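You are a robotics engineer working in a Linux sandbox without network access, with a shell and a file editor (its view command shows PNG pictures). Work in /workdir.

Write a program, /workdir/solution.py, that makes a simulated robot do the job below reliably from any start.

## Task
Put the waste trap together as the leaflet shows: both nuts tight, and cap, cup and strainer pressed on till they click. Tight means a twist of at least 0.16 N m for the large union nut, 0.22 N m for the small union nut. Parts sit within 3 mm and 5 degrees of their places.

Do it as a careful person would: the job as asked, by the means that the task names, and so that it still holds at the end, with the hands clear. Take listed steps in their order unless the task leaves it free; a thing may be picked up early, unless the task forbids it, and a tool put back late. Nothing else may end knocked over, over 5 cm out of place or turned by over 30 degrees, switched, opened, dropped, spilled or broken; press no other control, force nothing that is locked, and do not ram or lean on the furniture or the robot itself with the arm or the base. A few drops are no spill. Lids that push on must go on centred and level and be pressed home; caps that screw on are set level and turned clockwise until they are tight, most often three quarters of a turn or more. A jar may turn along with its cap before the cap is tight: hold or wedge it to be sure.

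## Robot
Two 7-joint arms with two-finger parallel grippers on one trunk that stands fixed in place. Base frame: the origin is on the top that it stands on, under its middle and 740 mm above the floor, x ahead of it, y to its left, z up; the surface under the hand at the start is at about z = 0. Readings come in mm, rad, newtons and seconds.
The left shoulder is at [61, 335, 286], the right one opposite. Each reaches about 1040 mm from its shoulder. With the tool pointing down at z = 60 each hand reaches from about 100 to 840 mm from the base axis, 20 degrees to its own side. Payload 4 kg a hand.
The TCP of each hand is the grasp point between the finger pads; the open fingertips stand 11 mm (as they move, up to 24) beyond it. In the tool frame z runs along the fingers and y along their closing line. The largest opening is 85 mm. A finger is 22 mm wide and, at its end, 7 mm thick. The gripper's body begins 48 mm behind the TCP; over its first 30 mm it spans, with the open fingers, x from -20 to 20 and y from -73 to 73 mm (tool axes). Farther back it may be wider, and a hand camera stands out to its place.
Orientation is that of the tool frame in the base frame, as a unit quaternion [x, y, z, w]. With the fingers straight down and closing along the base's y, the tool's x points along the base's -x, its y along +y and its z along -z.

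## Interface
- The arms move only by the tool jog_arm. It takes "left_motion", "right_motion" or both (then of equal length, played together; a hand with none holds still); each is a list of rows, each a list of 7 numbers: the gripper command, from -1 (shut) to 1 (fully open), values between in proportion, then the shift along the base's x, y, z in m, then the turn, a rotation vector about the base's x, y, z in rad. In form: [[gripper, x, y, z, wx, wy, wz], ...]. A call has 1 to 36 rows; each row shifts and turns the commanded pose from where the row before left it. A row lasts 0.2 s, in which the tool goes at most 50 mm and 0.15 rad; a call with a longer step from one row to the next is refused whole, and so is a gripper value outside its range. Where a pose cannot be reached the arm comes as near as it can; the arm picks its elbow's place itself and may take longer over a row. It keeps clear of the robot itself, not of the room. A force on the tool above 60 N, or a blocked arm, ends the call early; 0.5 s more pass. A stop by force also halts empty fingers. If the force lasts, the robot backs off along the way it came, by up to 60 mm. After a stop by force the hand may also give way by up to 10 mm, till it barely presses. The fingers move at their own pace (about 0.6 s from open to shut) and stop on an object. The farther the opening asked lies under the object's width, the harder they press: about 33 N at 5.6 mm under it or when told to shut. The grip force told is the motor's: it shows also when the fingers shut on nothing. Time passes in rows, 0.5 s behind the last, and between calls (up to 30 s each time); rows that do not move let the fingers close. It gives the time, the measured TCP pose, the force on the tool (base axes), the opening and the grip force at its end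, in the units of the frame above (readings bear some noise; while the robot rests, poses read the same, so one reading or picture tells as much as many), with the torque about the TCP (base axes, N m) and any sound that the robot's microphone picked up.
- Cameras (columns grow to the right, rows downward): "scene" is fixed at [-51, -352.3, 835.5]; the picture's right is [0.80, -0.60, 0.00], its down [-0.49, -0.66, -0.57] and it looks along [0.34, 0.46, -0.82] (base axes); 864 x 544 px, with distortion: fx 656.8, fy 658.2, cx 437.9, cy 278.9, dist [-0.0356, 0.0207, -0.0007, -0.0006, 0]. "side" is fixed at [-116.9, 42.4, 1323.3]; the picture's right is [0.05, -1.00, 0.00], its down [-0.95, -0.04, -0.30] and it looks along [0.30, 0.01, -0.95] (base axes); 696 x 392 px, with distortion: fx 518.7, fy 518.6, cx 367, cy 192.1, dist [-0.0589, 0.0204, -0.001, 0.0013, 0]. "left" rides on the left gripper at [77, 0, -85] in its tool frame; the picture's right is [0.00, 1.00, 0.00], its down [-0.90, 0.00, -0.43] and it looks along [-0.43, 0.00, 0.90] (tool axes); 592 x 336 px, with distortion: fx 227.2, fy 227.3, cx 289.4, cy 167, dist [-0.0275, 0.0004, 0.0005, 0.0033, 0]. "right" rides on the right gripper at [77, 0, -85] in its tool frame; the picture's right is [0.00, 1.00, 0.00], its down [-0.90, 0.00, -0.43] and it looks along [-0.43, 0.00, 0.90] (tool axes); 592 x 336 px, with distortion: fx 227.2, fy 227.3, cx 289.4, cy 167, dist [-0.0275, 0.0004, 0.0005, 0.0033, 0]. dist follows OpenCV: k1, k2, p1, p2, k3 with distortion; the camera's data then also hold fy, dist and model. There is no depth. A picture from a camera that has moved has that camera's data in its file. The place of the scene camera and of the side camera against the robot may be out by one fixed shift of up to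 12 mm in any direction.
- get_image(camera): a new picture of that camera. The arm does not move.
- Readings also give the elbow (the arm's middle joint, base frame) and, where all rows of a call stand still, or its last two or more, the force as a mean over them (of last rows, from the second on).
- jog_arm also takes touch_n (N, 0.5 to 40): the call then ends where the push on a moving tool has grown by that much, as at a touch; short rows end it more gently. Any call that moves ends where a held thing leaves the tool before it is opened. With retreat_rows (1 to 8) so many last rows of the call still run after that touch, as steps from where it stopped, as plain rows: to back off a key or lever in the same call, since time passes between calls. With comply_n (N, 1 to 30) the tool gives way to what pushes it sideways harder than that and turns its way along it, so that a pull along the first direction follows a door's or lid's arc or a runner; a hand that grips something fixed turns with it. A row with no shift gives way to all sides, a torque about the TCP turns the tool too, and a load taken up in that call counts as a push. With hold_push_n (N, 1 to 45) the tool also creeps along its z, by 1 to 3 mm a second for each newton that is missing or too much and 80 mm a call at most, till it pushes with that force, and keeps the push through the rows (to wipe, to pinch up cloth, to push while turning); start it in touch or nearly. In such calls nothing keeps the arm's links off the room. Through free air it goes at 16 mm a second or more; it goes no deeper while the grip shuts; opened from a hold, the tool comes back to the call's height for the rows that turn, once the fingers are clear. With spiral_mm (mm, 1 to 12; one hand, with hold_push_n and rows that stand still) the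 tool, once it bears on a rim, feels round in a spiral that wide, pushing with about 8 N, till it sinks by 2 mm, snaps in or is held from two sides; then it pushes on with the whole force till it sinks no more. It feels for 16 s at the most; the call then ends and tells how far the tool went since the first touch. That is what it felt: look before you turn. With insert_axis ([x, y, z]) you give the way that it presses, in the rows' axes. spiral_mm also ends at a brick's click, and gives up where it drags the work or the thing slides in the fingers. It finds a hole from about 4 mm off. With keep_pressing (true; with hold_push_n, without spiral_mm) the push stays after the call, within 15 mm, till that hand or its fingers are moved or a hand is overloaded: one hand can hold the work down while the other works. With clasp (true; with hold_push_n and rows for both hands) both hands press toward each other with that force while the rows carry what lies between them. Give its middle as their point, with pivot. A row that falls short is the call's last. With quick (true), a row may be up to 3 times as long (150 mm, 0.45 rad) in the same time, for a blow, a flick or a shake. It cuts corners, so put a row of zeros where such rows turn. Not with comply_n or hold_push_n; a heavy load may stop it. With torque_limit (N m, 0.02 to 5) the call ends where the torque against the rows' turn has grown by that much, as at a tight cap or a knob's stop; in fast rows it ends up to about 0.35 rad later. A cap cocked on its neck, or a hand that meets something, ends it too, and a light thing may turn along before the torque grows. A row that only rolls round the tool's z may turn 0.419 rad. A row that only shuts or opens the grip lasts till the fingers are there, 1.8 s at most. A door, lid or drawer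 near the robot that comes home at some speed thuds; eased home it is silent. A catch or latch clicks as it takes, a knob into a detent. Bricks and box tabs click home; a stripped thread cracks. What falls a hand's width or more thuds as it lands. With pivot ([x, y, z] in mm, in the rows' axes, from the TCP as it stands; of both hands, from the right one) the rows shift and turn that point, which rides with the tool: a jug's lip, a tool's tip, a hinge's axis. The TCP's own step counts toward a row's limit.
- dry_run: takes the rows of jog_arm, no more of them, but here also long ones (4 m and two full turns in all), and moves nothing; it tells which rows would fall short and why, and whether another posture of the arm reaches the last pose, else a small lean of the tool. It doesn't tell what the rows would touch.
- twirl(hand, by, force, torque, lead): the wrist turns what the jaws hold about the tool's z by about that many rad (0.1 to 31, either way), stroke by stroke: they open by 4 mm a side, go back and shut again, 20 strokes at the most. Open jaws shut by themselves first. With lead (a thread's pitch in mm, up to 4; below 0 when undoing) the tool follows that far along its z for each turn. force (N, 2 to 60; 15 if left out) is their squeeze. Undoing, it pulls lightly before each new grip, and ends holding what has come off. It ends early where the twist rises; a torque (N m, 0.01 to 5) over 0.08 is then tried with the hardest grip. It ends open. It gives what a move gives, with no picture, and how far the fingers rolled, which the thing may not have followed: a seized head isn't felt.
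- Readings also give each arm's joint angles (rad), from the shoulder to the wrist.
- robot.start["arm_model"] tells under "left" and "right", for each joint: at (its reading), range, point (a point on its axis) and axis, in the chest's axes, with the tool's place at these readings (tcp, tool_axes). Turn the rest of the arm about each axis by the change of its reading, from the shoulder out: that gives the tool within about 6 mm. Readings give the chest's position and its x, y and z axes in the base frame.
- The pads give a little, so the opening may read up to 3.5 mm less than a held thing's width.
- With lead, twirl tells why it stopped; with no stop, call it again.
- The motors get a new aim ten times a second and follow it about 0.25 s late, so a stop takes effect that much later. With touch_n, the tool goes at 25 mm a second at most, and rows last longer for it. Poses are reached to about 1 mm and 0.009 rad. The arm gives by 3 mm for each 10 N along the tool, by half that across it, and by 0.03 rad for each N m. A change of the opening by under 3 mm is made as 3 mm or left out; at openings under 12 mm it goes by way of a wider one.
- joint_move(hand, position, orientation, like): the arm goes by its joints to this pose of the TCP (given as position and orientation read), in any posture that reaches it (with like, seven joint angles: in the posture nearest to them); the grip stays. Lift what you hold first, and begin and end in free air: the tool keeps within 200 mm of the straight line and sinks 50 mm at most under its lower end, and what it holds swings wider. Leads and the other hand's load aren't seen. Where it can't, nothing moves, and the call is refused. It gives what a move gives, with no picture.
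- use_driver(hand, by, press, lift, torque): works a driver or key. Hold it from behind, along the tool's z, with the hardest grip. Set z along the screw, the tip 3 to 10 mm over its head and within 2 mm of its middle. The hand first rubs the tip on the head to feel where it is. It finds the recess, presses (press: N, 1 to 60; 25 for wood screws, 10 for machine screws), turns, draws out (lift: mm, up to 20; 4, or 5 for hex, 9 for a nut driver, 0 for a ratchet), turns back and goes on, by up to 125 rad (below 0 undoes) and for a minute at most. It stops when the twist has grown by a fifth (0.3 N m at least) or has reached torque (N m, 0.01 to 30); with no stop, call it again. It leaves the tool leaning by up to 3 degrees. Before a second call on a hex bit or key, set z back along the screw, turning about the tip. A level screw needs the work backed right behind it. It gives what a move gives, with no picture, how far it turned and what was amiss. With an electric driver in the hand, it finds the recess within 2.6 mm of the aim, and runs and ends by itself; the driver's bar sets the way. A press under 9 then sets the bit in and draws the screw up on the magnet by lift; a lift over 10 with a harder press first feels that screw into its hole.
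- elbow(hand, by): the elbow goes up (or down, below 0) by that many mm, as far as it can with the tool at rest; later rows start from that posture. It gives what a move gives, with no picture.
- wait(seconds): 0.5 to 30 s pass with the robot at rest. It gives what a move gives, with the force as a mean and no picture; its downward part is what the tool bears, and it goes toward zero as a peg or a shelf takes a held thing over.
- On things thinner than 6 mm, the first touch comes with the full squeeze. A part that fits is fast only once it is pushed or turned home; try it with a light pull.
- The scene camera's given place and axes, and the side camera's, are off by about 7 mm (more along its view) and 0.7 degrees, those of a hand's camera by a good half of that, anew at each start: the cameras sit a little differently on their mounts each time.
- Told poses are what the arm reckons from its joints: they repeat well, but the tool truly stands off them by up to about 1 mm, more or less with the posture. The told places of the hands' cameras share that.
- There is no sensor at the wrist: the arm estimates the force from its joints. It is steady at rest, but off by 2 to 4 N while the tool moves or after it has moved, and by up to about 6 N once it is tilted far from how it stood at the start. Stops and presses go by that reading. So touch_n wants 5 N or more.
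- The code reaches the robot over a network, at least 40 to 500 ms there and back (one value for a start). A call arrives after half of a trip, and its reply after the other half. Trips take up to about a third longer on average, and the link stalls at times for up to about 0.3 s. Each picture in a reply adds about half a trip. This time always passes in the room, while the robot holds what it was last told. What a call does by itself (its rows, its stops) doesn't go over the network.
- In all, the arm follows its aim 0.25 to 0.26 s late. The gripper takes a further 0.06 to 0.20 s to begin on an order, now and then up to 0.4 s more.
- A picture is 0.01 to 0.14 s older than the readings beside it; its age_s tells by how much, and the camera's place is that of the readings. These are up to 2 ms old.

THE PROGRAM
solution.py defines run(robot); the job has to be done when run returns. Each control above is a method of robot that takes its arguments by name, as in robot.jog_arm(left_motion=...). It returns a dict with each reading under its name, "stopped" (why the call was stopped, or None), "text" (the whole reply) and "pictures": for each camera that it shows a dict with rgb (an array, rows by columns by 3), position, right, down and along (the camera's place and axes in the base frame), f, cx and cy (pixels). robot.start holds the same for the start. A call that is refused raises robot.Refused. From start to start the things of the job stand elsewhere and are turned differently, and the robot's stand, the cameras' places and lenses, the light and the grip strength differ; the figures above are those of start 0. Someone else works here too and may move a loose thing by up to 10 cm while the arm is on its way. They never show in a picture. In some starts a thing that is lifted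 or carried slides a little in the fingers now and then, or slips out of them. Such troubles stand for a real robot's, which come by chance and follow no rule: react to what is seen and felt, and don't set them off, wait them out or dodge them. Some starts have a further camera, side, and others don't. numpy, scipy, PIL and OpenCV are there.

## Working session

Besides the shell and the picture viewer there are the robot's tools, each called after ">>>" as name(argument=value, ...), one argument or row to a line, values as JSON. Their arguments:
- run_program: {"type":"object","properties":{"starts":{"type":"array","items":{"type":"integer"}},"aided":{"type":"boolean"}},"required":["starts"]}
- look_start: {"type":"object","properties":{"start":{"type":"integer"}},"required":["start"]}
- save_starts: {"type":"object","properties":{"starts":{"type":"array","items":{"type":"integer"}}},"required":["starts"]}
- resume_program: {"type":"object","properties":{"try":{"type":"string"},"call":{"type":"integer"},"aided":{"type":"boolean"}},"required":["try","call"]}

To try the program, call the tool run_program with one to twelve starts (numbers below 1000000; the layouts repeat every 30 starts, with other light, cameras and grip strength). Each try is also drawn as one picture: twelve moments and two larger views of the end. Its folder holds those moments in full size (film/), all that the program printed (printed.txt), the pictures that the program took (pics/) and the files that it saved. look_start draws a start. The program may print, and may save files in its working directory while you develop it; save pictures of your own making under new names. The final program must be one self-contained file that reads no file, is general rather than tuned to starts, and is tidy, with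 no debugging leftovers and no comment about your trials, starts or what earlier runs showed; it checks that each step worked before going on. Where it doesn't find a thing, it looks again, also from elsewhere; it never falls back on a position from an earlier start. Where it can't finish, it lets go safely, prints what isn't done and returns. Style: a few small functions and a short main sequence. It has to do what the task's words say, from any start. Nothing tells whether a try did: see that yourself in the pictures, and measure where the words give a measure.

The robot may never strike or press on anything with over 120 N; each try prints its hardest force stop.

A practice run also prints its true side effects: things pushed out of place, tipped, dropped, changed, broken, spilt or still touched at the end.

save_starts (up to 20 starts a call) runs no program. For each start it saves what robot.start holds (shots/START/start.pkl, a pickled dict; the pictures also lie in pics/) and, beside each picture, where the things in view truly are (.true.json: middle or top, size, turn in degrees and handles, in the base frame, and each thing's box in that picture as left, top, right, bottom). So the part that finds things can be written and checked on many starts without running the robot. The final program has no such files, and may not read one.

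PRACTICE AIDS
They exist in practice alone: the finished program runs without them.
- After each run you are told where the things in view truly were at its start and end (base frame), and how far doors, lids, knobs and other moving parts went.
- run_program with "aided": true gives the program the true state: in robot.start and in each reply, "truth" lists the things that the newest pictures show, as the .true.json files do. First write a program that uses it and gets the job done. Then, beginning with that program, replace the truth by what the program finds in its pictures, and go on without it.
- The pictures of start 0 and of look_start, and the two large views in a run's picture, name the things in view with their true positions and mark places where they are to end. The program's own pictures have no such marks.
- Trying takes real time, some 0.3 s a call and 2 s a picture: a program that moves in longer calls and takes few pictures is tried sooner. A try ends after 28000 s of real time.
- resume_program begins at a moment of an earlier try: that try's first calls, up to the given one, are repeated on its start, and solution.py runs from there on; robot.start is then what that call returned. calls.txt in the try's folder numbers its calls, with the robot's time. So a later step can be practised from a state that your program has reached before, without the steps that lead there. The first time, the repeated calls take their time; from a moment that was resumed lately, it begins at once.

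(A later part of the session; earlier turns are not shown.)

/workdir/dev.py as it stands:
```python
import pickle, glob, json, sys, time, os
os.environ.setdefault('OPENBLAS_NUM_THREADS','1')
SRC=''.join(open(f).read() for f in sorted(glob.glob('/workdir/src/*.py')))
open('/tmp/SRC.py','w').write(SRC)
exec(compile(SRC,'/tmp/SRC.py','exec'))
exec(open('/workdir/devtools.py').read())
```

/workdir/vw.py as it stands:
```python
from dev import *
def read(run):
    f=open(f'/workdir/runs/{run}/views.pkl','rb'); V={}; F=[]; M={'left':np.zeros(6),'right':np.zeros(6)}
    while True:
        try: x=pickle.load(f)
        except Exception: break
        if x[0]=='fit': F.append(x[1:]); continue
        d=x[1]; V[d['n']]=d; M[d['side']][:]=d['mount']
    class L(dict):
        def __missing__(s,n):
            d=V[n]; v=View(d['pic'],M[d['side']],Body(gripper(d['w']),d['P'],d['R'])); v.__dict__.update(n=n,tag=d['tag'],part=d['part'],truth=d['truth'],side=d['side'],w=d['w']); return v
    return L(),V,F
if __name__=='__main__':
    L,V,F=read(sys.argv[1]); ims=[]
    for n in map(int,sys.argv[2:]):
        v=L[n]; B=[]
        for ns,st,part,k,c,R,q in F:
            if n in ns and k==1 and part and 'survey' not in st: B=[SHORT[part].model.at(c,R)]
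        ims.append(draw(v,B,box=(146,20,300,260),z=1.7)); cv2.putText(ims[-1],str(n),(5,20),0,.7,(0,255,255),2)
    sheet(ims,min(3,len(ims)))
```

>>> run_program(
  starts=[93,97,99,107,115,119,91,92,94,95,96,102],
  aided=true,
)

```text
start 93: the program ran to its end; ended at 1275 s after 457 calls; force stops 0; side effects: none; picture: runs/044_start93/film.png
truly, at the start (base frame, mm): bottle trap middle [224.0, 108.0, 59.0], turned -176.0 degrees; tail pipe middle [399.0, 145.0, 51.0], turned -123.0 degrees; hose tail middle [463.0, -56.0, 34.0], turned -178.0 degrees; large sealing ring middle [251.0, -75.0, 13.0], turned -38.0 degrees; small sealing ring middle [350.0, -141.0, 13.0], turned -33.0 degrees; sink gasket middle [255.0, 315.0, 19.0], turned -90.0 degrees; large union nut middle [215.0, 240.0, 22.0], turned -90.0 degrees; small union nut middle [159.0, -120.0, 20.0], turned 106.0 degrees; blanking cap middle [236.0, -136.0, 17.0], turned -124.0 degrees; waste cup middle [404.0, 320.0, 32.0], turned -113.0 degrees; sink strainer middle [393.0, -219.0, 19.0], turned 95.0 degrees; waste trap leaflet middle [565.0, 5.0, 133.0], turned -90.0 degrees; green work board middle [295.0, 80.0, 12.0], turned -90.0 degrees
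truly, at the end (base frame, mm): bottle trap middle [221.0, 113.0, 59.0], turned -180.0 degrees; tail pipe middle [264.0, 114.0, 130.0], turned -114.0 degrees; hose tail middle [164.0, 114.0, 124.0], turned -13.0 degrees; large sealing ring middle [264.0, 114.0, 117.0], turned -31.0 degrees; small sealing ring middle [164.0, 114.0, 114.0], turned -35.0 degrees; sink gasket middle [284.0, 117.0, 209.0], turned -81.0 degrees; large union nut middle [265.0, 114.0, 112.0], turned -104.0 degrees; small union nut middle [165.0, 114.0, 109.0], turned 69.0 degrees; blanking cap middle [164.0, 114.0, 157.0], turned -103.0 degrees; waste cup middle [273.0, 116.0, 188.0], turned -158.0 degrees; sink strainer middle [231.0, -56.0, 26.0], turned 84.0 degrees; tea towel middle [499.0, 754.0, 19.0], its own corners [[497.0, 874.0, 1.0], [452.0, 782.0, 1.0], [536.0, 627.0, 1.0], [449.0, 702.0, 21.0]], 20% lying open
sink strainer: it does not go on
sink strainer: it does not go on
sink strainer: it does not go on
sink strainer: it does not go on
sink strainer: it does not go on
sink strainer: it does not go on
not done: ['strainer']
sim 1275.0 real 2874 cpu 203 views 122

start 97: the program ran to its end; ended at 1152 s after 390 calls; force stops 0; side effects: none; picture: runs/044_start97/film.png
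truly, at the start (base frame, mm): bottle trap middle [346.0, 30.0, 61.0], turned -90.0 degrees; tail pipe middle [448.0, -30.0, 51.0], turned 28.0 degrees; hose tail middle [465.0, 60.0, 47.0], turned 79.0 degrees; large sealing ring middle [483.0, 317.0, 9.0], turned -97.0 degrees; small sealing ring middle [375.0, -124.0, 13.0], turned -18.0 degrees; sink gasket middle [305.0, 265.0, 19.0], turned -90.0 degrees; large union nut middle [211.0, 206.0, 21.0], turned -143.0 degrees; small union nut middle [483.0, -219.0, 20.0], turned 120.0 degrees; blanking cap middle [207.0, -100.0, 14.0], turned 137.0 degrees; waste cup middle [382.0, 294.0, 32.0], turned -15.0 degrees; sink strainer middle [286.0, -168.0, 27.0], turned -96.0 degrees; waste trap leaflet middle [617.0, 30.0, 133.0], turned -90.0 degrees; green work board middle [345.0, 30.0, 12.0], turned -90.0 degrees
truly, at the end (base frame, mm): bottle trap middle [346.0, 30.0, 61.0], turned -90.0 degrees; tail pipe middle [344.0, 75.0, 131.0], turned 43.0 degrees; hose tail middle [344.0, -24.0, 127.0], turned 84.0 degrees; large sealing ring middle [344.0, 75.0, 117.0], turned -114.0 degrees; small sealing ring middle [345.0, -25.0, 117.0], turned 1.0 degrees; sink gasket middle [345.0, 75.0, 203.0], turned -107.0 degrees; large union nut middle [345.0, 75.0, 112.0], turned 131.0 degrees; small union nut middle [345.0, -25.0, 112.0], turned 149.0 degrees; blanking cap middle [345.0, -25.0, 160.0], turned 66.0 degrees; waste cup middle [345.0, 75.0, 179.0], turned -15.0 degrees; sink strainer middle [345.0, 75.0, 209.0], turned -60.0 degrees; tea towel middle [549.0, 704.0, 19.0], its own corners [[548.0, 824.0, 1.0], [502.0, 732.0, 1.0], [586.0, 577.0, 1.0], [499.0, 652.0, 21.0]], 20% lying open
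large sealing ring: the fingers did not close on it
large sealing ring: it slipped out of the fingers
large union nut: it does not lie as it was seen
not done: []
sim 1152.2 real 2296 cpu 211 views 119

start 99: the program ran to its end; ended at 873 s after 335 calls; force stops 0; side effects: none; picture: runs/044_start99/film.png
truly, at the start (base frame, mm): bottle trap middle [271.0, 101.0, 61.0], turned 2.0 degrees; tail pipe middle [424.0, 251.0, 51.0], turned 20.0 degrees; hose tail middle [419.0, 112.0, 47.0], turned -177.0 degrees; large sealing ring middle [294.0, 216.0, 13.0], turned 164.0 degrees; small sealing ring middle [265.0, -46.0, 13.0], turned -84.0 degrees; sink gasket middle [255.0, 315.0, 19.0], turned -90.0 degrees; large union nut middle [180.0, 276.0, 22.0], turned -90.0 degrees; small union nut middle [324.0, -68.0, 22.0], turned -83.0 degrees; blanking cap middle [365.0, -165.0, 17.0], turned 13.0 degrees; waste cup middle [365.0, 392.0, 26.0], turned -178.0 degrees; sink strainer middle [295.0, -219.0, 23.0], turned -81.0 degrees; waste trap leaflet middle [565.0, 80.0, 133.0], turned -90.0 degrees; green work board middle [295.0, 80.0, 12.0], turned -90.0 degrees
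truly, at the end (base frame, mm): bottle trap middle [267.0, 95.0, 61.0], turned -2.0 degrees; tail pipe middle [222.0, 96.0, 131.0], turned 34.0 degrees; hose tail middle [322.0, 92.0, 127.0], turned -164.0 degrees; large sealing ring middle [223.0, 96.0, 118.0], turned 167.0 degrees; small sealing ring middle [322.0, 92.0, 117.0], turned 150.0 degrees; sink gasket middle [222.0, 96.0, 203.0], turned -92.0 degrees; large union nut middle [222.0, 95.0, 113.0], turned -96.0 degrees; small union nut middle [322.0, 92.0, 112.0], turned -82.0 degrees; blanking cap middle [322.0, 92.0, 160.0], turned 39.0 degrees; waste cup middle [222.0, 96.0, 179.0], turned -24.0 degrees; sink strainer middle [222.0, 96.0, 208.0], turned -62.0 degrees; tea towel middle [500.0, 754.0, 19.0], its own corners [[498.0, 874.0, 1.0], [452.0, 782.0, 1.0], [537.0, 627.0, 1.0], [449.0, 702.0, 21.0]], 20% lying open
not done: []
sim 872.8 real 1862 cpu 128 views 95

start 107: the program ran to its end; ended at 993 s after 390 calls; force stops 0; side effects: none; picture: runs/044_start107/film.png
truly, at the start (base frame, mm): bottle trap middle [341.0, -67.0, 61.0], turned -89.0 degrees; tail pipe middle [457.0, 113.0, 51.0], turned 177.0 degrees; hose tail middle [433.0, -257.0, 47.0], turned 53.0 degrees; large sealing ring middle [343.0, 100.0, 13.0], turned -113.0 degrees; small sealing ring middle [420.0, -370.0, 5.0], turned -81.0 degrees; sink gasket middle [298.0, 168.0, 19.0], turned -89.0 degrees; large union nut middle [201.0, 128.0, 20.0], turned 48.0 degrees; small union nut middle [294.0, -212.0, 22.0], turned -18.0 degrees; blanking cap middle [287.0, -367.0, 13.0], turned 9.0 degrees; waste cup middle [408.0, 206.0, 32.0], turned 23.0 degrees; sink strainer middle [357.0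, -298.0, 27.0], turned -169.0 degrees; waste trap leaflet middle [615.0, -75.0, 133.0], turned -91.0 degrees; green work board middle [340.0, -67.0, 12.0], turned -89.0 degrees
truly, at the end (base frame, mm): bottle trap middle [341.0, -89.0, 61.0], turned -94.0 degrees; tail pipe middle [343.0, -45.0, 131.0], turned 161.0 degrees; hose tail middle [336.0, -144.0, 127.0], turned 73.0 degrees; large sealing ring middle [343.0, -45.0, 118.0], turned -127.0 degrees; small sealing ring middle [335.0, -144.0, 117.0], turned -44.0 degrees; sink gasket middle [343.0, -45.0, 203.0], turned -107.0 degrees; large union nut middle [343.0, -45.0, 113.0], turned 16.0 degrees; small union nut middle [336.0, -144.0, 112.0], turned -21.0 degrees; blanking cap middle [336.0, -144.0, 160.0], turned -71.0 degrees; waste cup middle [343.0, -45.0, 179.0], turned 7.0 degrees; sink strainer middle [343.0, -45.0, 209.0], turned -127.0 degrees; tea towel middle [550.0, 604.0, 19.0], its own corners [[548.0, 724.0, 1.0], [502.0, 632.0, 1.0], [587.0, 477.0, 1.0], [499.0, 552.0, 21.0]], 20% lying open
small union nut: it slipped out of the fingers
not done: []
sim 992.5 real 2046 cpu 163 views 112

start 115: the program ran to its end; ended at 832 s after 329 calls; force stops 0; side effects: none; picture: runs/044_start115/film.png
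truly, at the start (base frame, mm): bottle trap middle [312.0, -10.0, 61.0], turned -74.0 degrees; tail pipe middle [465.0, 195.0, 51.0], turned 17.0 degrees; hose tail middle [429.0, -3.0, 47.0], turned 64.0 degrees; large sealing ring middle [332.0, 143.0, 13.0], turned -90.0 degrees; small sealing ring middle [312.0, -233.0, 13.0], turned 17.0 degrees; sink gasket middle [297.0, 218.0, 19.0], turned -90.0 degrees; large union nut middle [257.0, 143.0, 22.0], turned -90.0 degrees; small union nut middle [231.0, -188.0, 22.0], turned -145.0 degrees; blanking cap middle [282.0, -313.0, 9.0], turned -169.0 degrees; waste cup middle [393.0, 298.0, 26.0], turned -116.0 degrees; sink strainer middle [398.0, -252.0, 27.0], turned -90.0 degrees; green work board middle [338.0, -17.0, 12.0], turned -90.0 degrees; waste trap leaflet middle [611.0, -66.0, 133.0], turned -90.0 degrees
truly, at the end (base frame, mm): bottle trap middle [309.0, -7.0, 61.0], turned -73.0 degrees; tail pipe middle [295.0, 36.0, 131.0], turned 28.0 degrees; hose tail middle [323.0, -59.0, 127.0], turned 62.0 degrees; small sealing ring middle [323.0, -60.0, 117.0], turned 49.0 degrees; sink gasket middle [295.0, 36.0, 203.0], turned -104.0 degrees; large union nut middle [295.0, 36.0, 113.0], turned -107.0 degrees; small union nut middle [324.0, -60.0, 112.0], turned -138.0 degrees; blanking cap middle [324.0, -60.0, 160.0], turned -153.0 degrees; waste cup middle [295.0, 36.0, 179.0], turned 49.0 degrees; sink strainer middle [295.0, 36.0, 209.0], turned -45.0 degrees; tea towel middle [550.0, 654.0, 19.0], its own corners [[548.0, 774.0, 1.0], [502.0, 682.0, 1.0], [587.0, 527.0, 1.0], [499.0, 602.0, 21.0]], 20% lying open
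not done: []
sim 831.7 real 1878 cpu 132 views 92

start 119: the program ran to its end; ended at 817 s after 317 calls; force stops 0; side effects: none; picture: runs/044_start119/film.png
truly, at the start (base frame, mm): bottle trap middle [346.0, 30.0, 61.0], turned -90.0 degrees; tail pipe middle [507.0, -82.0, 40.0], turned -36.0 degrees; hose tail middle [456.0, 41.0, 47.0], turned 49.0 degrees; large sealing ring middle [340.0, 190.0, 13.0], turned -90.0 degrees; small sealing ring middle [250.0, -50.0, 13.0], turned -173.0 degrees; sink gasket middle [305.0, 265.0, 19.0], turned -90.0 degrees; large union nut middle [265.0, 190.0, 22.0], turned -90.0 degrees; small union nut middle [233.0, -176.0, 22.0], turned -47.0 degrees; blanking cap middle [252.0, 96.0, 17.0], turned 18.0 degrees; waste cup middle [423.0, 327.0, 28.0], turned 69.0 degrees; sink strainer middle [380.0, -234.0, 27.0], turned 118.0 degrees; waste trap leaflet middle [615.0, 30.0, 133.0], turned -90.0 degrees; green work board middle [345.0, 30.0, 12.0], turned -90.0 degrees
truly, at the end (base frame, mm): bottle trap middle [345.0, 30.0, 61.0], turned -92.0 degrees; tail pipe middle [346.0, 76.0, 131.0], turned -30.0 degrees; hose tail middle [341.0, -24.0, 127.0], turned 45.0 degrees; large sealing ring middle [346.0, 75.0, 118.0], turned -116.0 degrees; small sealing ring middle [341.0, -24.0, 117.0], turned -178.0 degrees; sink gasket middle [346.0, 75.0, 203.0], turned -104.0 degrees; large union nut middle [346.0, 75.0, 113.0], turned -107.0 degrees; small union nut middle [341.0, -25.0, 112.0], turned -43.0 degrees; blanking cap middle [341.0, -25.0, 160.0], turned -11.0 degrees; waste cup middle [346.0, 75.0, 179.0], turned -6.0 degrees; sink strainer middle [346.0, 75.0, 209.0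], turned 163.0 degrees; tea towel middle [549.0, 704.0, 19.0], its own corners [[548.0, 824.0, 1.0], [502.0, 732.0, 1.0], [586.0, 577.0, 1.0], [499.0, 652.0, 21.0]], 20% lying open
not done: []
sim 816.8 real 1761 cpu 126 views 92

start 91: the program ran to its end; ended at 1129 s after 400 calls; force stops 0; side effects: none; picture: runs/044_start91/film.png
truly, at the start (base frame, mm): bottle trap middle [257.0, 34.0, 61.0], turned -84.0 degrees; tail pipe middle [398.0, 129.0, 51.0], turned 76.0 degrees; hose tail middle [428.0, -139.0, 47.0], turned -144.0 degrees; large sealing ring middle [313.0, 218.0, 13.0], turned -87.0 degrees; small sealing ring middle [295.0, -229.0, 10.0], turned 3.0 degrees; sink gasket middle [275.0, 291.0, 19.0], turned -87.0 degrees; large union nut middle [238.0, 215.0, 22.0], turned -87.0 degrees; small union nut middle [210.0, -152.0, 22.0], turned 69.0 degrees; blanking cap middle [331.0, -118.0, 17.0], turned 62.0 degrees; waste cup middle [361.0, 328.0, 32.0], turned 105.0 degrees; sink strainer middle [472.0, -221.0, 23.0], turned 0.0 degrees; green work board middle [326.0, 59.0, 12.0], turned -87.0 degrees; waste trap leaflet middle [615.0, 30.0, 133.0], turned -90.0 degrees
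truly, at the end (base frame, mm): bottle trap middle [258.0, 34.0, 61.0], turned -84.0 degrees; tail pipe middle [252.0, 79.0, 131.0], turned 92.0 degrees; hose tail middle [262.0, -21.0, 127.0], turned -113.0 degrees; large sealing ring middle [252.0, 78.0, 118.0], turned -87.0 degrees; small sealing ring middle [261.0, -21.0, 117.0], turned -113.0 degrees; sink gasket middle [252.0, 78.0, 203.0], turned -90.0 degrees; large union nut middle [252.0, 78.0, 113.0], turned 128.0 degrees; small union nut middle [262.0, -21.0, 112.0], turned 74.0 degrees; blanking cap middle [262.0, -21.0, 160.0], turned 61.0 degrees; waste cup middle [252.0, 78.0, 179.0], turned 61.0 degrees; sink strainer middle [252.0, 78.0, 209.0], turned 70.0 degrees; tea towel middle [549.0, 704.0, 19.0], its own corners [[548.0, 824.0, 1.0], [502.0, 732.0, 1.0], [586.0, 577.0, 1.0], [499.0, 652.0, 21.0]], 20% lying open
large union nut: it slipped out of the fingers
large union nut: it slipped out of the fingers
not done: []
sim 1129.3 real 2338 cpu 233 views 121

start 92: the program ran to its end; ended at 955 s after 351 calls; force stops 0; side effects: none; picture: runs/044_start92/film.png
truly, at the start (base frame, mm): bottle trap middle [330.0, 60.0, 61.0], turned -15.0 degrees; tail pipe middle [461.0, 204.0, 51.0], turned -104.0 degrees; hose tail middle [490.0, 142.0, 39.0], turned 10.0 degrees; large sealing ring middle [478.0, 291.0, 12.0], turned 132.0 degrees; small sealing ring middle [242.0, -151.0, 13.0], turned 129.0 degrees; sink gasket middle [305.0, 265.0, 19.0], turned -90.0 degrees; large union nut middle [353.0, -123.0, 22.0], turned -7.0 degrees; small union nut middle [240.0, -85.0, 22.0], turned -168.0 degrees; blanking cap middle [333.0, -197.0, 17.0], turned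 -136.0 degrees; waste cup middle [405.0, 265.0, 32.0], turned -90.0 degrees; sink strainer middle [473.0, -242.0, 25.0], turned -47.0 degrees; waste trap leaflet middle [615.0, 30.0, 133.0], turned -90.0 degrees; green work board middle [345.0, 30.0, 12.0], turned -90.0 degrees
truly, at the end (base frame, mm): bottle trap middle [330.0, 60.0, 61.0], turned -15.0 degrees; tail pipe middle [286.0, 70.0, 131.0], turned -105.0 degrees; hose tail middle [383.0, 45.0, 127.0], turned 10.0 degrees; large sealing ring middle [287.0, 70.0, 118.0], turned 97.0 degrees; small sealing ring middle [383.0, 45.0, 117.0], turned 167.0 degrees; sink gasket middle [286.0, 69.0, 203.0], turned -95.0 degrees; large union nut middle [287.0, 71.0, 113.0], turned 8.0 degrees; small union nut middle [383.0, 45.0, 112.0], turned -147.0 degrees; blanking cap middle [383.0, 45.0, 160.0], turned -122.0 degrees; waste cup middle [285.0, 69.0, 179.0], turned -136.0 degrees; sink strainer middle [285.0, 69.0, 209.0], turned -147.0 degrees; tea towel middle [550.0, 704.0, 19.0], its own corners [[548.0, 824.0, 1.0], [502.0, 732.0, 1.0], [587.0, 577.0, 1.0], [499.0, 652.0, 21.0]], 20% lying open
large union nut: the fingers met something on their way
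sink strainer: it does not go on
not done: []
sim 955.3 real 2032 cpu 134 views 100

start 94: the program ran to its end; ended at 613 s after 228 calls; force stops 0; side effects: none; picture: runs/044_start94/film.png
truly, at the start (base frame, mm): bottle trap middle [223.0, -69.0, 61.0], turned -69.0 degrees; tail pipe middle [363.0, 16.0, 51.0], turned 147.0 degrees; hose tail middle [422.0, -11.0, 47.0], turned 108.0 degrees; large sealing ring middle [304.0, 93.0, 13.0], turned -153.0 degrees; small sealing ring middle [337.0, -338.0, 13.0], turned -18.0 degrees; sink gasket middle [255.0, 165.0, 19.0], turned -90.0 degrees; large union nut middle [156.0, 124.0, 20.0], turned 116.0 degrees; small union nut middle [185.0, -227.0, 22.0], turned 27.0 degrees; blanking cap middle [273.0, -294.0, 17.0], turned 158.0 degrees; waste cup middle [389.0, 185.0, 32.0], turned -52.0 degrees; sink strainer middle [405.0, -328.0, 27.0], turned -167.0 degrees; waste trap leaflet middle [561.0, -58.0, 133.0], turned -90.0 degrees; green work board middle [295.0, -70.0, 12.0], turned -90.0 degrees
truly, at the end (base frame, mm): bottle trap middle [223.0, -69.0, 61.0], turned -69.0 degrees; tail pipe middle [207.0, -27.0, 131.0], turned 155.0 degrees; hose tail middle [241.0, -120.0, 127.0], turned 120.0 degrees; large sealing ring middle [217.0, -32.0, 167.0], turned 161.0 degrees; small sealing ring middle [241.0, -120.0, 117.0], turned -38.0 degrees; sink gasket middle [255.0, 165.0, 19.0], turned -90.0 degrees; large union nut middle [155.0, 124.0, 20.0], turned 116.0 degrees; small union nut middle [242.0, -120.0, 112.0], turned 31.0 degrees; blanking cap middle [242.0, -120.0, 160.0], turned 156.0 degrees; waste cup middle [389.0, 185.0, 32.0], turned -52.0 degrees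; sink strainer middle [405.0, -328.0, 27.0], turned -167.0 degrees; tea towel middle [500.0, 604.0, 19.0], its own corners [[498.0, 724.0, 1.0], [452.0, 632.0, 1.0], [537.0, 477.0, 1.0], [449.0, 552.0, 21.0]], 20% lying open
large sealing ring: it slipped out of the fingers
large sealing ring: the fingers find no room round it
large sealing ring: the fingers find no room round it
large sealing ring: the fingers find no room round it
large sealing ring: the fingers find no room round it
large sealing ring: the fingers find no room round it
not done: ['blue', 'lnut', 'cup', 'gasket', 'strainer']
sim 612.6 real 1369 cpu 116 views 74

start 95: the program ran to its end; ended at 825 s after 331 calls; force stops 0; side effects: none; picture: runs/044_start95/film.png
truly, at the start (base frame, mm): bottle trap middle [258.0, 74.0, 61.0], turned -76.0 degrees; tail pipe middle [399.0, -54.0, 51.0], turned -113.0 degrees; hose tail middle [372.0, 154.0, 47.0], turned 143.0 degrees; large sealing ring middle [434.0, 302.0, 10.0], turned -85.0 degrees; small sealing ring middle [284.0, -112.0, 13.0], turned 2.0 degrees; sink gasket middle [255.0, 315.0, 19.0], turned -90.0 degrees; large union nut middle [242.0, 237.0, 22.0], turned 171.0 degrees; small union nut middle [226.0, -127.0, 22.0], turned -21.0 degrees; blanking cap middle [234.0, -216.0, 9.0], turned 1.0 degrees; waste cup middle [361.0, 327.0, 32.0], turned -104.0 degrees; sink strainer middle [362.0, -215.0, 23.0], turned 25.0 degrees; waste trap leaflet middle [565.0, 80.0, 133.0], turned -90.0 degrees; green work board middle [295.0, 80.0, 12.0], turned -90.0 degrees
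truly, at the end (base frame, mm): bottle trap middle [258.0, 74.0, 61.0], turned -76.0 degrees; tail pipe middle [246.0, 118.0, 131.0], turned -82.0 degrees; hose tail middle [270.0, 21.0, 127.0], turned 145.0 degrees; large sealing ring middle [246.0, 118.0, 118.0], turned -127.0 degrees; small sealing ring middle [269.0, 20.0, 117.0], turned 31.0 degrees; sink gasket middle [246.0, 118.0, 203.0], turned -92.0 degrees; large union nut middle [246.0, 118.0, 113.0], turned 174.0 degrees; small union nut middle [270.0, 21.0, 112.0], turned -16.0 degrees; blanking cap middle [270.0, 21.0, 160.0], turned 12.0 degrees; waste cup middle [246.0, 118.0, 179.0], turned -149.0 degrees; sink strainer middle [246.0, 118.0, 209.0], turned 136.0 degrees; tea towel middle [499.0, 754.0, 19.0], its own corners [[497.0, 874.0, 1.0], [452.0, 782.0, 1.0], [536.0, 627.0, 1.0], [449.0, 702.0, 21.0]], 20% lying open
not done: []
sim 824.7 real 1768 cpu 121 views 93

start 96: the program ran to its end; ended at 902 s after 314 calls; force stops 0; side effects: none; picture: runs/044_start96/film.png
truly, at the start (base frame, mm): bottle trap middle [364.0, 100.0, 61.0], turned -178.0 degrees; tail pipe middle [412.0, 210.0, 51.0], turned -89.0 degrees; hose tail middle [459.0, 10.0, 47.0], turned -42.0 degrees; large sealing ring middle [370.0, -55.0, 13.0], turned 29.0 degrees; small sealing ring middle [266.0, -68.0, 13.0], turned 65.0 degrees; sink gasket middle [301.0, 283.0, 19.0], turned -89.0 degrees; large union nut middle [262.0, 207.0, 22.0], turned -89.0 degrees; small union nut middle [207.0, -158.0, 19.0], turned 101.0 degrees; blanking cap middle [314.0, -13.0, 17.0], turned -93.0 degrees; waste cup middle [429.0, 303.0, 32.0], turned -69.0 degrees; sink strainer middle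 [400.0, -195.0, 27.0], turned 170.0 degrees; green work board middle [345.0, 49.0, 12.0], turned -89.0 degrees; waste trap leaflet middle [616.0, 30.0, 133.0], turned -89.0 degrees
truly, at the end (base frame, mm): bottle trap middle [364.0, 101.0, 61.0], turned -179.0 degrees; tail pipe middle [409.0, 103.0, 131.0], turned -91.0 degrees; hose tail middle [308.0, 101.0, 127.0], turned -29.0 degrees; large sealing ring middle [409.0, 102.0, 118.0], turned 45.0 degrees; small sealing ring middle [309.0, 101.0, 117.0], turned 80.0 degrees; sink gasket middle [409.0, 102.0, 203.0], turned -102.0 degrees; large union nut middle [409.0, 102.0, 113.0], turned -104.0 degrees; small union nut middle [309.0, 101.0, 112.0], turned 137.0 degrees; blanking cap middle [309.0, 101.0, 160.0], turned -79.0 degrees; waste cup middle [409.0, 102.0, 179.0], turned -99.0 degrees; sink strainer middle [409.0, 102.0, 209.0], turned -160.0 degrees; tea towel middle [550.0, 704.0, 19.0], its own corners [[548.0, 824.0, 1.0], [502.0, 732.0, 1.0], [587.0, 577.0, 1.0], [499.0, 652.0, 21.0]], 20% lying open
not done: []
sim 902.2 real 1897 cpu 131 views 90

start 102: the program ran to its end; ended at 817 s after 327 calls; force stops 0; side effects: none; picture: runs/044_start102/film.png
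truly, at the start (base frame, mm): bottle trap middle [250.0, 8.0, 61.0], turned -12.0 degrees; tail pipe middle [404.0, 83.0, 51.0], turned 34.0 degrees; hose tail middle [401.0, -128.0, 47.0], turned 108.0 degrees; large sealing ring middle [290.0, 140.0, 13.0], turned -90.0 degrees; small sealing ring middle [237.0, -189.0, 13.0], turned -36.0 degrees; sink gasket middle [255.0, 215.0, 19.0], turned -90.0 degrees; large union nut middle [215.0, 140.0, 22.0], turned -90.0 degrees; small union nut middle [155.0, -174.0, 19.0], turned -55.0 degrees; blanking cap middle [328.0, -171.0, 17.0], turned 24.0 degrees; waste cup middle [405.0, 210.0, 32.0], turned -3.0 degrees; sink strainer middle [384.0, -273.0, 27.0], turned 148.0 degrees; waste trap leaflet middle [564.0, -69.0, 133.0], turned -91.0 degrees; green work board middle [295.0, -20.0, 12.0], turned -90.0 degrees
truly, at the end (base frame, mm): bottle trap middle [250.0, 8.0, 61.0], turned -13.0 degrees; tail pipe middle [206.0, 17.0, 131.0], turned 48.0 degrees; hose tail middle [304.0, -5.0, 127.0], turned 123.0 degrees; large sealing ring middle [207.0, 17.0, 118.0], turned -130.0 degrees; small sealing ring middle [304.0, -4.0, 117.0], turned -12.0 degrees; sink gasket middle [207.0, 17.0, 203.0], turned -90.0 degrees; large union nut middle [206.0, 17.0, 113.0], turned -90.0 degrees; small union nut middle [304.0, -5.0, 112.0], turned -14.0 degrees; blanking cap middle [304.0, -5.0, 160.0], turned 23.0 degrees; waste cup middle [206.0, 17.0, 179.0], turned -48.0 degrees; sink strainer middle [206.0, 17.0, 209.0], turned -156.0 degrees; tea towel middle [499.0, 654.0, 19.0], its own corners [[498.0, 774.0, 1.0], [452.0, 682.0, 1.0], [536.0, 527.0, 1.0], [449.0, 602.0, 21.0]], 20% lying open
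not done: []
sim 817.3 real 1771 cpu 127 views 93
```

```bash
cd /workdir; ./sm 044_start93 cup 60; ./lgp 044_start93 cup 400 | grep -n -A22 "> press" | head -60; ./sm 044_start93 gasket 40
```

```text
 688.2 < offset (248.48, -147.00, 0.00)
 688.2 < plan_grasp G(left [403.8 322. 58.6] slant 0 open 74 span 58 h 38 cost 1.6 [-0.04 0.52 2.18 0. 0.45 -0.04])
 693.5 view 72 ([404.0, 320.0, 32.0], 0)
 695.6 < plan_grasp G(left [404.6 321.7 58.6] slant 0 open 74 span 58 h 38 cost 1.5 [-0.04 0.52 2.17 -0. 0.45 -0.04])
 711.2 view 75 ([226.0, 113.0, 219.0], 0)
 714.2 > lower cup [call 257]
 721.8 > press cup [call 261]
 728.6 . l [266.2 114.5 220. ] f [-5.2 3.6 33.6] mz 0.01 w 49.9 9.8 ['heard: snap']
 729.7 . l [264.8 116.5 240.2] f [-0.2 0. 0.5] mz -0.05 w 39.8 0.0 ['row 2: the held thing left the tool; SYNC']
 730.6 > inspect cup [call 266]
 732.4 view 76 ([263.0, 114.0, 178.0], 1)
 742.6 < offset (1.68, 1.69, 0.02)
46: 721.8 > press cup [call 261]
47- 723.4 . l [265.6 115.2 252.7] f [-0.6 -1.3 3.7] mz 0.03 w 47.6 0.0 
48- 725.9 . l [265.6 115.4 223.1] f [-0.5 -0.9 -0.6] mz 0.08 w 47.6 0.3 ["row 7: TOUCH"]
49- 728.6 . l [266.2 114.5 220. ] f [-5.2 3.6 33.6] mz 0.01 w 49.9 9.8 ['heard: snap']
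50- 729.7 . l [264.8 116.5 240.2] f [-0.2 0. 0.5] mz -0.05 w 39.8 0.0 ['row 2: the held thing left the tool; SYNC']
51- 730.6 . l [265.8 115.7 252.6] f [-0.1 0. 0.4] mz 0.01 w 47.2 0.0 
52- 730.6 < press True
53- 730.6 > inspect cup [call 266]
54- 732.4 . l [235.5 166.9 239.2] f [-1.2 1. 0.2] mz 0.09 w 85.0 0.1 
55- 732.4 view 76 ([263.0, 114.0, 178.0], 1) T[266., 114., 0.] -180.0
56- 736.5 . l [296.4 133.4 239.4] f [-0.6 -1.8 -0.6] mz 0.05 w 85.0 0.0 
57- 736.5 view 77 ([263.0, 114.0, 178.0], 1) T[266., 114., 0.] -180.0
58- 742.6 . l [234.9 97.9 238.5] f [ 0.8 -0.7 -0.1] mz 0.07 w 85.0 0.1 
59- 742.6 view 78 ([263.0, 114.0, 178.0], 1) T[266., 114., 0.] -180.0
60- 742.6 > track_trap [call 272]
61- 742.6 refine v[76, 77, 78] solids 14 <[265.4 115.6 0. ] t0.0> d[-0.2 0.1 0. ] rot[ 0. 0. -0.3] q 0.45 
62- 742.6 refine v[76, 77, 78] solids 1 <[263.8 115.5 180.7] t1.4> d[-1.7 -0.1 1.7] rot[ 0.4 -1.4 0. ] q 0.46 
63- 742.6 < offset (1.68, 1.69, 0.02)
64- 742.6 < seated True
65- 742.6 < install True
 742.6 < offset (201.74, -184.00, 0.00)
 742.6 < plan_grasp G(right [248.3 293.6 42.7] slant 0 open 25 span 9 h 2 cost 5.1 [ 1.28 1.08 0.93 0. 1.14 -1.6 ])
 764.1 view 79 ([255.0, 315.0, 19.0], 0)
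 769.5 < plan_grasp G(right [255.8 290.6 42.7] slant 0 open 25 span 9 h 2 cost 3.2 [1.27 1.08 0.93 0. 1.13 1.27])
 784.8 view 82 ([240.0, 117.0, 228.0], 1)
 787.7 > lower gasket [call 288]
 806.6 > inspect gasket [call 299]
 808.2 view 83 ([263.0, 114.0, 202.0], 1)
 819.0 < offset (1.67, 1.24, 0.02)
```

```bash
cd /workdir; ./lgp 044_start94 blue 110
```

```text
 297.3 > install blue [call 112]
 297.3 < offset (155.35, -105.00, 0.00)
 297.3 < engaged False
 297.3 > advance blue True [call 112]
 297.3 > pick_up blue [call 112]
 297.3 < plan_grasp G(left [315.9 81.3 36.7] slant 0 open 24 span 8.2 h 4 cost 3.2 [-0.78 0.59 2.14 0. 0.41 1.58])
 304.9 . l [355.6 122.9 82.4] f [ 0.4 0.2 -0.1] mz 0.2 w 84.8 0.1 
 304.9 view 41 ([304.0, 93.0, 13.0], 0) T[205.9, -27.3, 0. ] -69.0
 309.6 . l [334.7 74.8 82.5] f [-0.7 0. -1.3] mz 0.04 w 84.8 0.1 
 309.6 view 42 ([304.0, 93.0, 13.0], 0) T[205.9, -27.3, 0. ] -69.0
 309.6 > confirm blue [call 116]
 309.6 refine v[41, 42] solids 1 <[303.4 93. 12.7] t0.9> d[-1. 0.1 0.2] rot[0.8 0.5 0. ] q 0.65 
 309.6 refine v[41, 42] solids 1 <[303.3 93. 12.6] t0.9> d[-0.1 -0.2 0.6] rot[-0.2 2.8 0.1] q 0.65 
 309.6 refine v[41, 42] solids 1 <[303.4 93. 12.6] t1.0> d[-0.1 0.1 -0.3] rot[0.2 3.2 0. ] q 0.65 
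 309.6 refine v[41, 42] solids 1 <[303.4 93. 12.7] t0.9> d[-0.1 0.1 0. ] rot[1.7 1.4 0. ] q 0.65 
 309.6 < agreement 0.74
 309.6 < plan_grasp G(left [307.6 77.2 36.7] slant 0 open 24 span 8.2 h 4 cost 3.2 [-0.81 0.59 2.15 0. 0.4 -1.07])
 314.1 . l [308.6 77.5 91.7] f [ 0.5 -0.4 0.1] mz 0.03 w 25.0 0.0 
 314.1 view 43 ([304.0, 93.0, 13.0], 0) T[205.9, -27.3, 0. ] -69.0
 314.1 > confirm blue [call 118]
 314.1 refine v[41, 42, 43] solids 1 <[303.4 93. 12.3] t1.2> d[ 0. -0. -0.2] rot[ 0.7 0.9 -0. ] q 0.69 
 314.1 < agreement 0.74
 315.7 . l [307. 77.4 91.6] f [ 0. -0.1 0.4] mz 0.15 w 25.0 0.0 
 318.8 . l [308.2 77.3 36.9] f [-0.2 -1. -0.6] mz 0.05 w 25.0 0.1 
 320.3 . l [308.3 77.1 37.1] f [-0.3 -0.8 -0.6] mz 0.04 w 7.7 31.8 
 321.7 . l [308.1 76.9 62.1] f [-0.5 -0.2 -1.9] mz 0.07 w 7.7 31.7 
 321.7 > put_on blue [call 122]
 321.7 > line_up blue [ 1. -0.3 0. -0.3 -1. 0. 0. 0. -1. ] [call 122]
 325.1 . l [168.6 -65.1 223.6] f [ 0. 0.4 -1.7] mz -0.01 w 3.5 27.2 
 325.1 view 44 ([183.0, -51.0, 192.0], 24) T[205.9, -27.3, 0. ] -69.0
 325.1 refine v[44] solids 1 <[173.1 -48.8 199.1] t2.6> d[0.2 0.5 0.1] rot[-1.7 2.2 -0. ] q 0.30 
 325.1 refine v[44] solids 1 <[171.9 -49.7 199.1] t7.4> d[-1. -0.4 0.1] rot[ 0.8 -7.1 0. ] q 0.27 
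 325.1 > track_trap [call 124]
 325.1 refine v[44] solids 10 <[205.5 -26.9 0. ] t0.0> d[ 0.4 -0.3 0. ] rot[ 0. 0. -0.] q 0.52 
 325.1 > track_rim pipe [call 124]
 325.1 refine v[44] solids 1 <[205.2 -26.6 130.5] t0.5> d[-0.3 0.2 0. ] rot[-0.3 -0.4 -0. ] q 0.61 
 327.2 . l [200.5 -43.2 223.4] f [-0.1 0.6 -1.5] mz 0.03 w 3.5 27.7 
 327.2 > hook_on blue [call 125]
 329.8 . l [211.6 -46.7 212.2] f [ 0.1 1.8 -1.3] mz 0.17 w 3.5 27.4 
 331.8 . l [212.4 -47.6 204.1] f [-0.8 0.2 5. ] mz 0.14 w 3.2 26.7 
 333.1 . l [211.9 -47.9 203.1] f [-0.1 0.4 1.1] mz 0.15 w 0.0 25.9 ['row 1: the held thing left the tool; SYNC']
 333.1 ! hook_on it slipped out of the fingers
 333.1 ! put_on it slipped out of the fingers
 333.1 ! advance it slipped out of the fingers
 333.1 > recover blue [call 128]
 334.6 . l [211.6 -48.4 204.6] f [-0.5 -0.1 2.2] mz 0.16 w 9.6 0.0 
 335.9 . l [220.3 -51. 231.4] f [-0.7 0.9 -0.5] mz -0.05 w 9.9 0.1 
 335.9 > inspect blue [call 130]
 338.3 . l [204.9 -26.3 177.1] f [1.3 0.2 0. ] mz 0.14 w 85.1 0.0 
 338.3 view 45 ([216.0, -32.0, 168.0], 60) T[205.9, -27.3, 0. ] -69.0
 342.5 . l [205.2 -26.5 177.9] f [ 1.2 -0.3 0.2] mz 0.05 w 85.1 0.1 
 342.5 view 46 ([216.0, -32.0, 168.0], 60) T[205.9, -27.3, 0. ] -69.0
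 349.1 . l [221.8 3.8 177.3] f [ 0.4 0.4 -0.5] mz 0.05 w 85.1 0.1 
 349.1 view 47 ([216.0, -32.0, 168.0], 60) T[205.9, -27.3, 0. ] -69.0
 349.1 > track_trap [call 136]
 349.1 refine v[45, 46, 47] solids 10 <[205.5 -27. 0. ] t0.0> d[ 0.5 -0.6 0. ] rot[ 0. 0. -0.1] q 0.47 
 349.1 refine v[45, 46, 47] solids 1 <[206.7 -26.5 116.6] t2.2> d[ 1.2 0.5 -0.9] rot[-1. 1.9 -0.1] q 0.38 
 349.1 refine v[45, 46, 47] solids 1 <[215.4 -32. 169.2] t62.3> d[0.3 0.1 0.2] rot[ 0.6 0.4 -0.8] q 0.46 
 349.1 refine v[45, 46, 47] solids 1 <[215.3 -31.9 169.2] t117.7> d[ 1.4 -1. 1.7] rot[0.3 7.8 6.2] q 0.47 
 349.1 refine v[45, 46, 47] solids 1 <[211.6 -30.7 165.9] t137.0> d[-0.8 -1. 0.6] rot[-1.2 12.5 6.7] q 0.30 
 349.1 < offset (11.03, 51.65, 1.09)
 349.1 < engaged False
 349.1 > advance blue True [call 136]
 349.1 > pick_up blue [call 136]
 349.1 ! plan_grasp the fingers find no room round it
 349.1 ! pick_up the fingers find no room round it
 349.1 ! advance the fingers find no room round it
 349.1 > recover blue [call 136]
 354.1 . l [222. 3.7 177.4] f [ 0.3 0.6 -0.4] mz 0.06 w 85.1 0.2 
 355.4 . l [222.1 3.9 208. ] f [ 1. 0.5 -2.4] mz -0.02 w 85.1 0.0 
 355.4 > inspect blue [call 138]
 357.8 . l [204.8 -26.9 176.8] f [-0.3 -1.8 1.7] mz 0.18 w 85.1 0.1 
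 357.8 view 48 ([216.0, -32.0, 168.0], 60) T[205.9, -27.3, 0. ] -69.0
 363.3 . l [205.8 -27.3 178. ] f [ 0.6 -0.7 0.1] mz -0.08 w 85.1 0.0 
 363.3 view 49 ([216.0, -32.0, 168.0], 60) T[205.9, -27.3, 0. ] -69.0
 367.3 . l [221.8 -57. 176.9] f [-1.7 1.6 0.3] mz 0.18 w 85.1 0.0 
 367.3 view 50 ([216.0, -32.0, 168.0], 60) T[205.9, -27.3, 0. ] -69.0
 367.3 > track_trap [call 144]
 367.3 refine v[48, 49, 50] solids 10 <[205.2 -26.9 0. ] t0.0> d[-0.2 0.1 0. ] rot[0. 0. 0.1] q 0.49 
 367.3 refine v[48, 49, 50] solids 1 <[205.7 -29.2 118.1] t3.3> d[ 0.5 -2.3 0.6] rot[ 0.3 3.3 -0. ] q 0.37 
 367.3 refine v[48, 49, 50] solids 1 <[214.8 -31.6 168.4] t62.3> d[-0.1 0.3 -0.1] rot[0.2 1.2 0.5] q 0.48 
 367.3 refine v[48, 49, 50] solids 1 <[212. -30.9 165.7] t132.4> d[-2. -1.1 -3.3] rot[0.9 5.8 1.1] q 0.34 
 367.3 refine v[48, 49, 50] solids 1 <[212.7 -30. 166.6] t52.0> d[-1. 0.9 -2. ] rot[ 9.6 4.9 -5.5] q 0.37 
 367.3 < offset (10.60, 50.91, 1.09)
 367.3 < engaged False
 367.3 > advance blue True [call 144]
 367.3 > pick_up blue [call 144]
 367.3 ! plan_grasp the fingers find no room round it
 367.3 ! pick_up the fingers find no room round it
 367.3 ! advance the fingers find no room round it
 367.3 > recover blue [call 144]
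 372.5 . l [221.9 -57. 177.4] f [-1.6 1.6 0.3] mz 0.18 w 85.1 0.1 
 373.7 . l [223. -56.6 207. ] f [-1. 0.4 -1.2] mz -0.08 w 85.1 0.1 
 373.7 > inspect blue [call 146]
 375.5 . l [203.8 -27.3 177.2] f [ 0.2 -0.8 -0.5] mz 0.25 w 85.1 0.1 
 375.5 view 51 ([216.0, -32.0, 168.0], 60) T[205.9, -27.3, 0. ] -69.0
 380.3 . l [206. -27.1 178. ] f [ 0.9 1.9 -1.6] mz 0.07 w 85.1 0.1 
 380.3 view 52 ([216.0, -32.0, 168.0], 60) T[205.9, -27.3, 0. ] -69.0
 387.1 . l [187.4 -57.3 177.1] f [ 0.5 -0.2 0.2] mz 0.01 w 85.1 0.1 
 387.1 view 53 ([216.0, -32.0, 168.0], 60) T[205.9, -27.3, 0. ] -69.0
 387.1 > track_trap [call 152]
 387.1 refine v[51, 52, 53] solids 10 <[205.4 -27. 0. ] t0.0> d[ 0.1 -0.1 0. ] rot[ 0. 0. -0.1] q 0.49 
 387.1 refine v[51, 52, 53] solids 1 <[205.8 -27.3 115.6] t5.8> d[ 0.4 -0.4 -1.9] rot[ 0.7 -5.7 0.1] q 0.41 
 387.1 refine v[51, 52, 53] solids 1 <[215. -31.6 168.5] t62.0> d[-0. 0.4 -0.1] rot[ 0.8 1.4 -0.2] q 0.48 
 387.1 refine v[51, 52, 53] solids 1 <[215.1 -31.7 168.5] t117.9> d[ 0.2 0.2 -0. ] rot[-1.2 -0.6 1.5] q 0.47 
 387.1 refine v[51, 52, 53] solids 1 <[207.2 -26.1 160.7] t62.1> d[-3.9 0.4 -0.2] rot[-1. -2.1 -4. ] q 0.29 
 387.1 < offset (10.73, 51.00, 1.08)
 387.1 < engaged False
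 387.1 > advance blue True [call 152]
 387.1 > pick_up blue [call 152]
```

```bash
cd /workdir; ./lgp 044_start93 gasket 400 | tail -32; ./lgp 044_start93 strainer 80 | tail -52
```

```text
 784.8 > track_trap [call 286]
 784.8 refine v[82] solids 15 <[264.8 114.5 0. ] t0.0> d[-0.7 -1.1 0. ] rot[0. 0. 0.] q 0.39 
 786.8 . r [265.7 88.8 247.5] f [-0.3 0.3 -0.5] mz -0.01 w 9.0 29.7 
 787.7 . r [264.1 88.6 248.1] f [-1.3 -0.8 -0.1] mz -0.03 w 9.0 30.0 
 787.7 > lower gasket [call 288]
 790.0 . r [264.9 88.2 226.6] f [-0.9 -1.6 0.3] mz 0.06 w 9.0 29.3 ["row 6: TOUCH; the commanded pose now lies on the row's line, as far along as the tool go"]
 791.1 . r [264.9 88.2 226.5] f [-0.2 -0.3 0.1] mz 0.13 w 18.7 0.0 
 792.2 . r [263.9 88.5 256.3] f [-1.6 0.2 0.5] mz -0.06 w 18.7 0.1 
 792.2 < put_on True
 792.2 > square_up gasket [call 291]
 793.6 . r [264.9 114.1 264.3] f [-0.6 -1.2 0.8] mz -0.08 w 68.6 0.1 
 796.6 . r [265. 114.1 209.5] f [-1.2 -1.8 0.7] mz 0.01 w 68.6 0.1 
 797.7 . r [265.1 113. 210. ] f [-2.4 -4.1 3.7] mz -0.02 w 57.7 11.0 
 799.2 . r [265.2 113.1 209.8] f [-2.3 -1.4 1.4] mz -0.01 w 68.2 0.0 
 802.8 . r [265.9 114.6 209.8] f [-1. -1.8 0.6] mz -0.14 w 68.2 0.0 
 804.1 . r [263.4 114.9 210.2] f [-5.1 -2.7 1.9] mz -0.09 w 57.7 3.6 
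 805.3 . r [265.7 114.5 209.6] f [-0.6 0.5 -1. ] mz -0.09 w 68.2 0.1 
 806.6 . r [264.3 114.4 264.3] f [ 0.5 -1.2 0.5] mz -0.03 w 68.2 0.0 
 806.6 < square_up True
 806.6 > inspect gasket [call 299]
 808.2 . r [265.4 54.5 262.4] f [0. 0.3 0.4] mz -0.18 w 85.0 0.0 
 808.2 view 83 ([263.0, 114.0, 202.0], 1) T[266., 114., 0.] -180.0
 812.8 . r [294.9 97.2 263. ] f [-1.1 -1. 0.2] mz 0.03 w 85.0 0.0 
 812.8 view 84 ([263.0, 114.0, 202.0], 1) T[266., 114., 0.] -180.0
 819.0 . r [234.7 131.6 262.4] f [-1.1 -1.2 1. ] mz -0.05 w 85.0 0.1 
 819.0 view 85 ([263.0, 114.0, 202.0], 1) T[266., 114., 0.] -180.0
 819.0 > track_trap [call 305]
 819.0 refine v[83, 84, 85] solids 15 <[264.9 114.3 0. ] t0.0> d[ 0.1 -0.2 0. ] rot[0. 0. 0.] q 0.41 
 819.0 refine v[83, 84, 85] solids 1 <[263.2 113.9 203.7] t1.4> d[-1.6 -0.4 1.2] rot[ 0.3 -1.4 -0. ] q 0.56 
 819.0 < offset (1.67, 1.24, 0.02)
 819.0 < seated True
 819.0 < install True
 841.8 . r [ 391.9 -217.5 69.6] f [-0.3 -1.5 -2.9] mz -0.15 w 14.8 30.1 
 841.8 > put_on strainer [call 314]
 841.8 > line_up strainer [ 1. 0.3 0. 0.3 -1. 0. 0. 0. -1. ] [call 314]
 846.2 . r [217. 102. 270.7] f [-0.6 -1.6 -1.5] mz 0.05 w 14.8 30.0 
 846.2 view 89 ([218.0, 103.0, 246.0], 1) T[266., 114., 0.] -180.0
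 846.2 refine v[89] solids 1 <[217. 102.7 244.6] t1.2> d[-0.1 0.5 -0.9] rot[-0.3 1.3 0. ] q 0.43 
 846.2 refine v[89] solids 1 <[216.2 102.9 246. ] t2.6> d[-0.8 0.7 0.5] rot[ 0.6 -2.4 -0. ] q 0.53 
 846.2 > track_trap [call 316]
 846.2 refine v[89] solids 16 <[265.1 114.1 0. ] t0.0> d[ 0.2 -0.2 0. ] rot[ 0. 0. -0.2] q 0.38 
 848.4 . r [267.6 113.2 271.2] f [-1.2 -1.4 -0.4] mz 0.1 w 14.8 29.6 
 848.4 > lower strainer [call 317]
 850.5 . r [266.8 113.1 246.7] f [-0.6 -1.6 0.1] mz -0.04 w 14.8 29.7 ["row 7: TOUCH; the commanded pose now lies on the row's line, as far along as the tool go"]
 852.0 . r [266.8 113. 246.4] f [ 0. -0.4 0.3] mz -0.08 w 14.8 29.7 ["row 4: TOUCH; the commanded pose now lies on the row's line, as far along as the tool go"]
 863.4 . r [263.3 113.8 241. ] f [-1.4 -1.9 5.7] mz -0.1 w 14.4 30.0 ['the right tool went since the first touch: [-3.3, 0.9, -5.6]', 'heard: pop', 'row 2: it sank and be
 864.7 . r [262.8 114.4 240.8] f [-0.7 -0.5 2.6] mz -0.14 w 14.4 29.4 ["row 2: TOUCH; the commanded pose now lies on the row's line, as far along as the tool go"]
 864.7 ! lower it does not go on
 864.7 ! put_on it does not go on
 864.7 ! advance it does not go on
 864.7 > recover strainer [call 321]
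 865.9 . r [264. 113.8 268.3] f [-1.3 -2. -2.1] mz -0.01 w 14.4 29.7 
 865.9 > set_down strainer [call 322]
 865.9 < plan_parking ([ 343.7 -274.9 43.6], [ 1. -0. -0. 0. -1. 0. -0. -0. -1.], <[ 342. -274. 19.] t0.0>)
 871.3 . r [ 343. -275.2 74.1] f [ 0.2 -1.5 0. ] mz -0.12 w 14.4 29.8 
 874.0 . r [ 344.5 -274.6 44.2] f [-0.3 -2.3 -0.3] mz -0.18 w 14.4 29.7 ["row 9: TOUCH; the commanded pose now lies on the row's line, as far along as the tool go"]
 875.1 . r [ 344.6 -274.6 44.3] f [-0.4 -2.3 0.3] mz -0.17 w 25.4 0.0 
 876.2 . r [ 345.2 -275.1 74.4] f [-0.6 -2.1 0.4] mz -0.06 w 25.4 0.1 
 876.2 < offset (395.68, -190.00, 0.00)
 876.2 < engaged False
 876.2 > advance strainer True [call 326]
 876.2 > pick_up strainer [call 326]
 876.2 < plan_grasp G(left [ 342. -274. 44.7] slant 0 open 31 span 14.8 h 29 cost 3.4 [-1.14 1.12 0.83 0. 1.19 1.48])
 882.4 . r [ 330. -610.3 311. ] f [-0.6 -0.6 0.6] mz 0.0 w 85.0 0.0 
 890.1 . l [ 393.7 -243.3 88.4] f [-0.1 -1.6 0.9] mz 0.15 w 85.0 0.1 
 890.1 view 90 ([348.0, -274.0, 19.0], 0) T[266., 114., 0.] -180.0
 895.5 . l [ 376.9 -274.1 89.3] f [1.2 1.3 0.5] mz 0.07 w 85.0 0.0 
 895.5 view 91 ([348.0, -274.0, 19.0], 0) T[266., 114., 0.] -180.0
 895.5 > confirm strainer [call 331]
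 895.5 refine v[90, 91] solids 1 <[ 347.6 -272. 19.4] t1.6> d[5.6 2. 0.4] rot[ 1.6 -0.4 -0. ] q 0.50 
 895.5 refine v[90, 91] solids 1 <[ 347.6 -272. 19.4] t1.6> d[-0.3 0.5 -0. ] rot[0.5 1.3 0. ] q 0.49 
 895.5 refine v[90, 91] solids 1 <[ 347.9 -271.6 14.6] t173.5> d[-0. 0.9 -4.8] rot[-7.6 2.1 -0.2] q 0.40 
 895.5 refine v[90, 91] solids 1 <[ 347.6 -272. 19.3] t1.5> d[-0.3 0.5 -0. ] rot[0.3 1.7 0. ] q 0.49 
 895.5 refine v[90, 91] solids 1 <[ 347.9 -271.6 14.8] t174.3> d[ 0. 0.9 -4.5] rot[-6.9 2.9 -0.1] q 0.39 
 895.5 refine v[90, 91] solids 1 <[ 347.6 -272. 19.3] t1.5> d[-0.2 0.4 -0.1] rot[0.3 0.8 0. ] q 0.50 
 895.5 refine v[90, 91] solids 1 <[ 347.9 -271.6 14.8] t173.9> d[ 0.1 0.9 -4.7] rot[-7.2 1.5 0. ] q 0.39 
 895.5 refine v[90, 91] solids 1 <[ 347.9 -271.6 14.6] t173.5> d[ 0.3 0.4 -4.7] rot[-8. 1.2 -0. ] q 0.39 
 895.5 < agreement 0.61
 895.5 < plan_grasp G(left [ 347.6 -272. 44.7] slant 0 open 31 span 14.8 h 29 cost 1.6 [-1.13 1.12 0.82 -0. 1.2 -1.13])
 899.9 . l [ 346.9 -272.7 99.7] f [ 0.9 -0.5 0.1] mz 0.09 w 31.2 0.0 
 899.9 view 92 ([348.0, -274.0, 19.0], 0) T[266., 114., 0.] -180.0
 899.9 > confirm strainer [call 333]
 899.9 refine v[90, 91, 92] solids 1 <[ 346.9 -272.2 18.4] t0.7> d[-0.7 -0.2 -0.6] rot[ 0.4 -0.5 0. ] q 0.54 
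 899.9 < agreement 0.74
```

```bash
cd /workdir; python vw.py 044_start94 44 45 46 47
```

```text
(no output)
```

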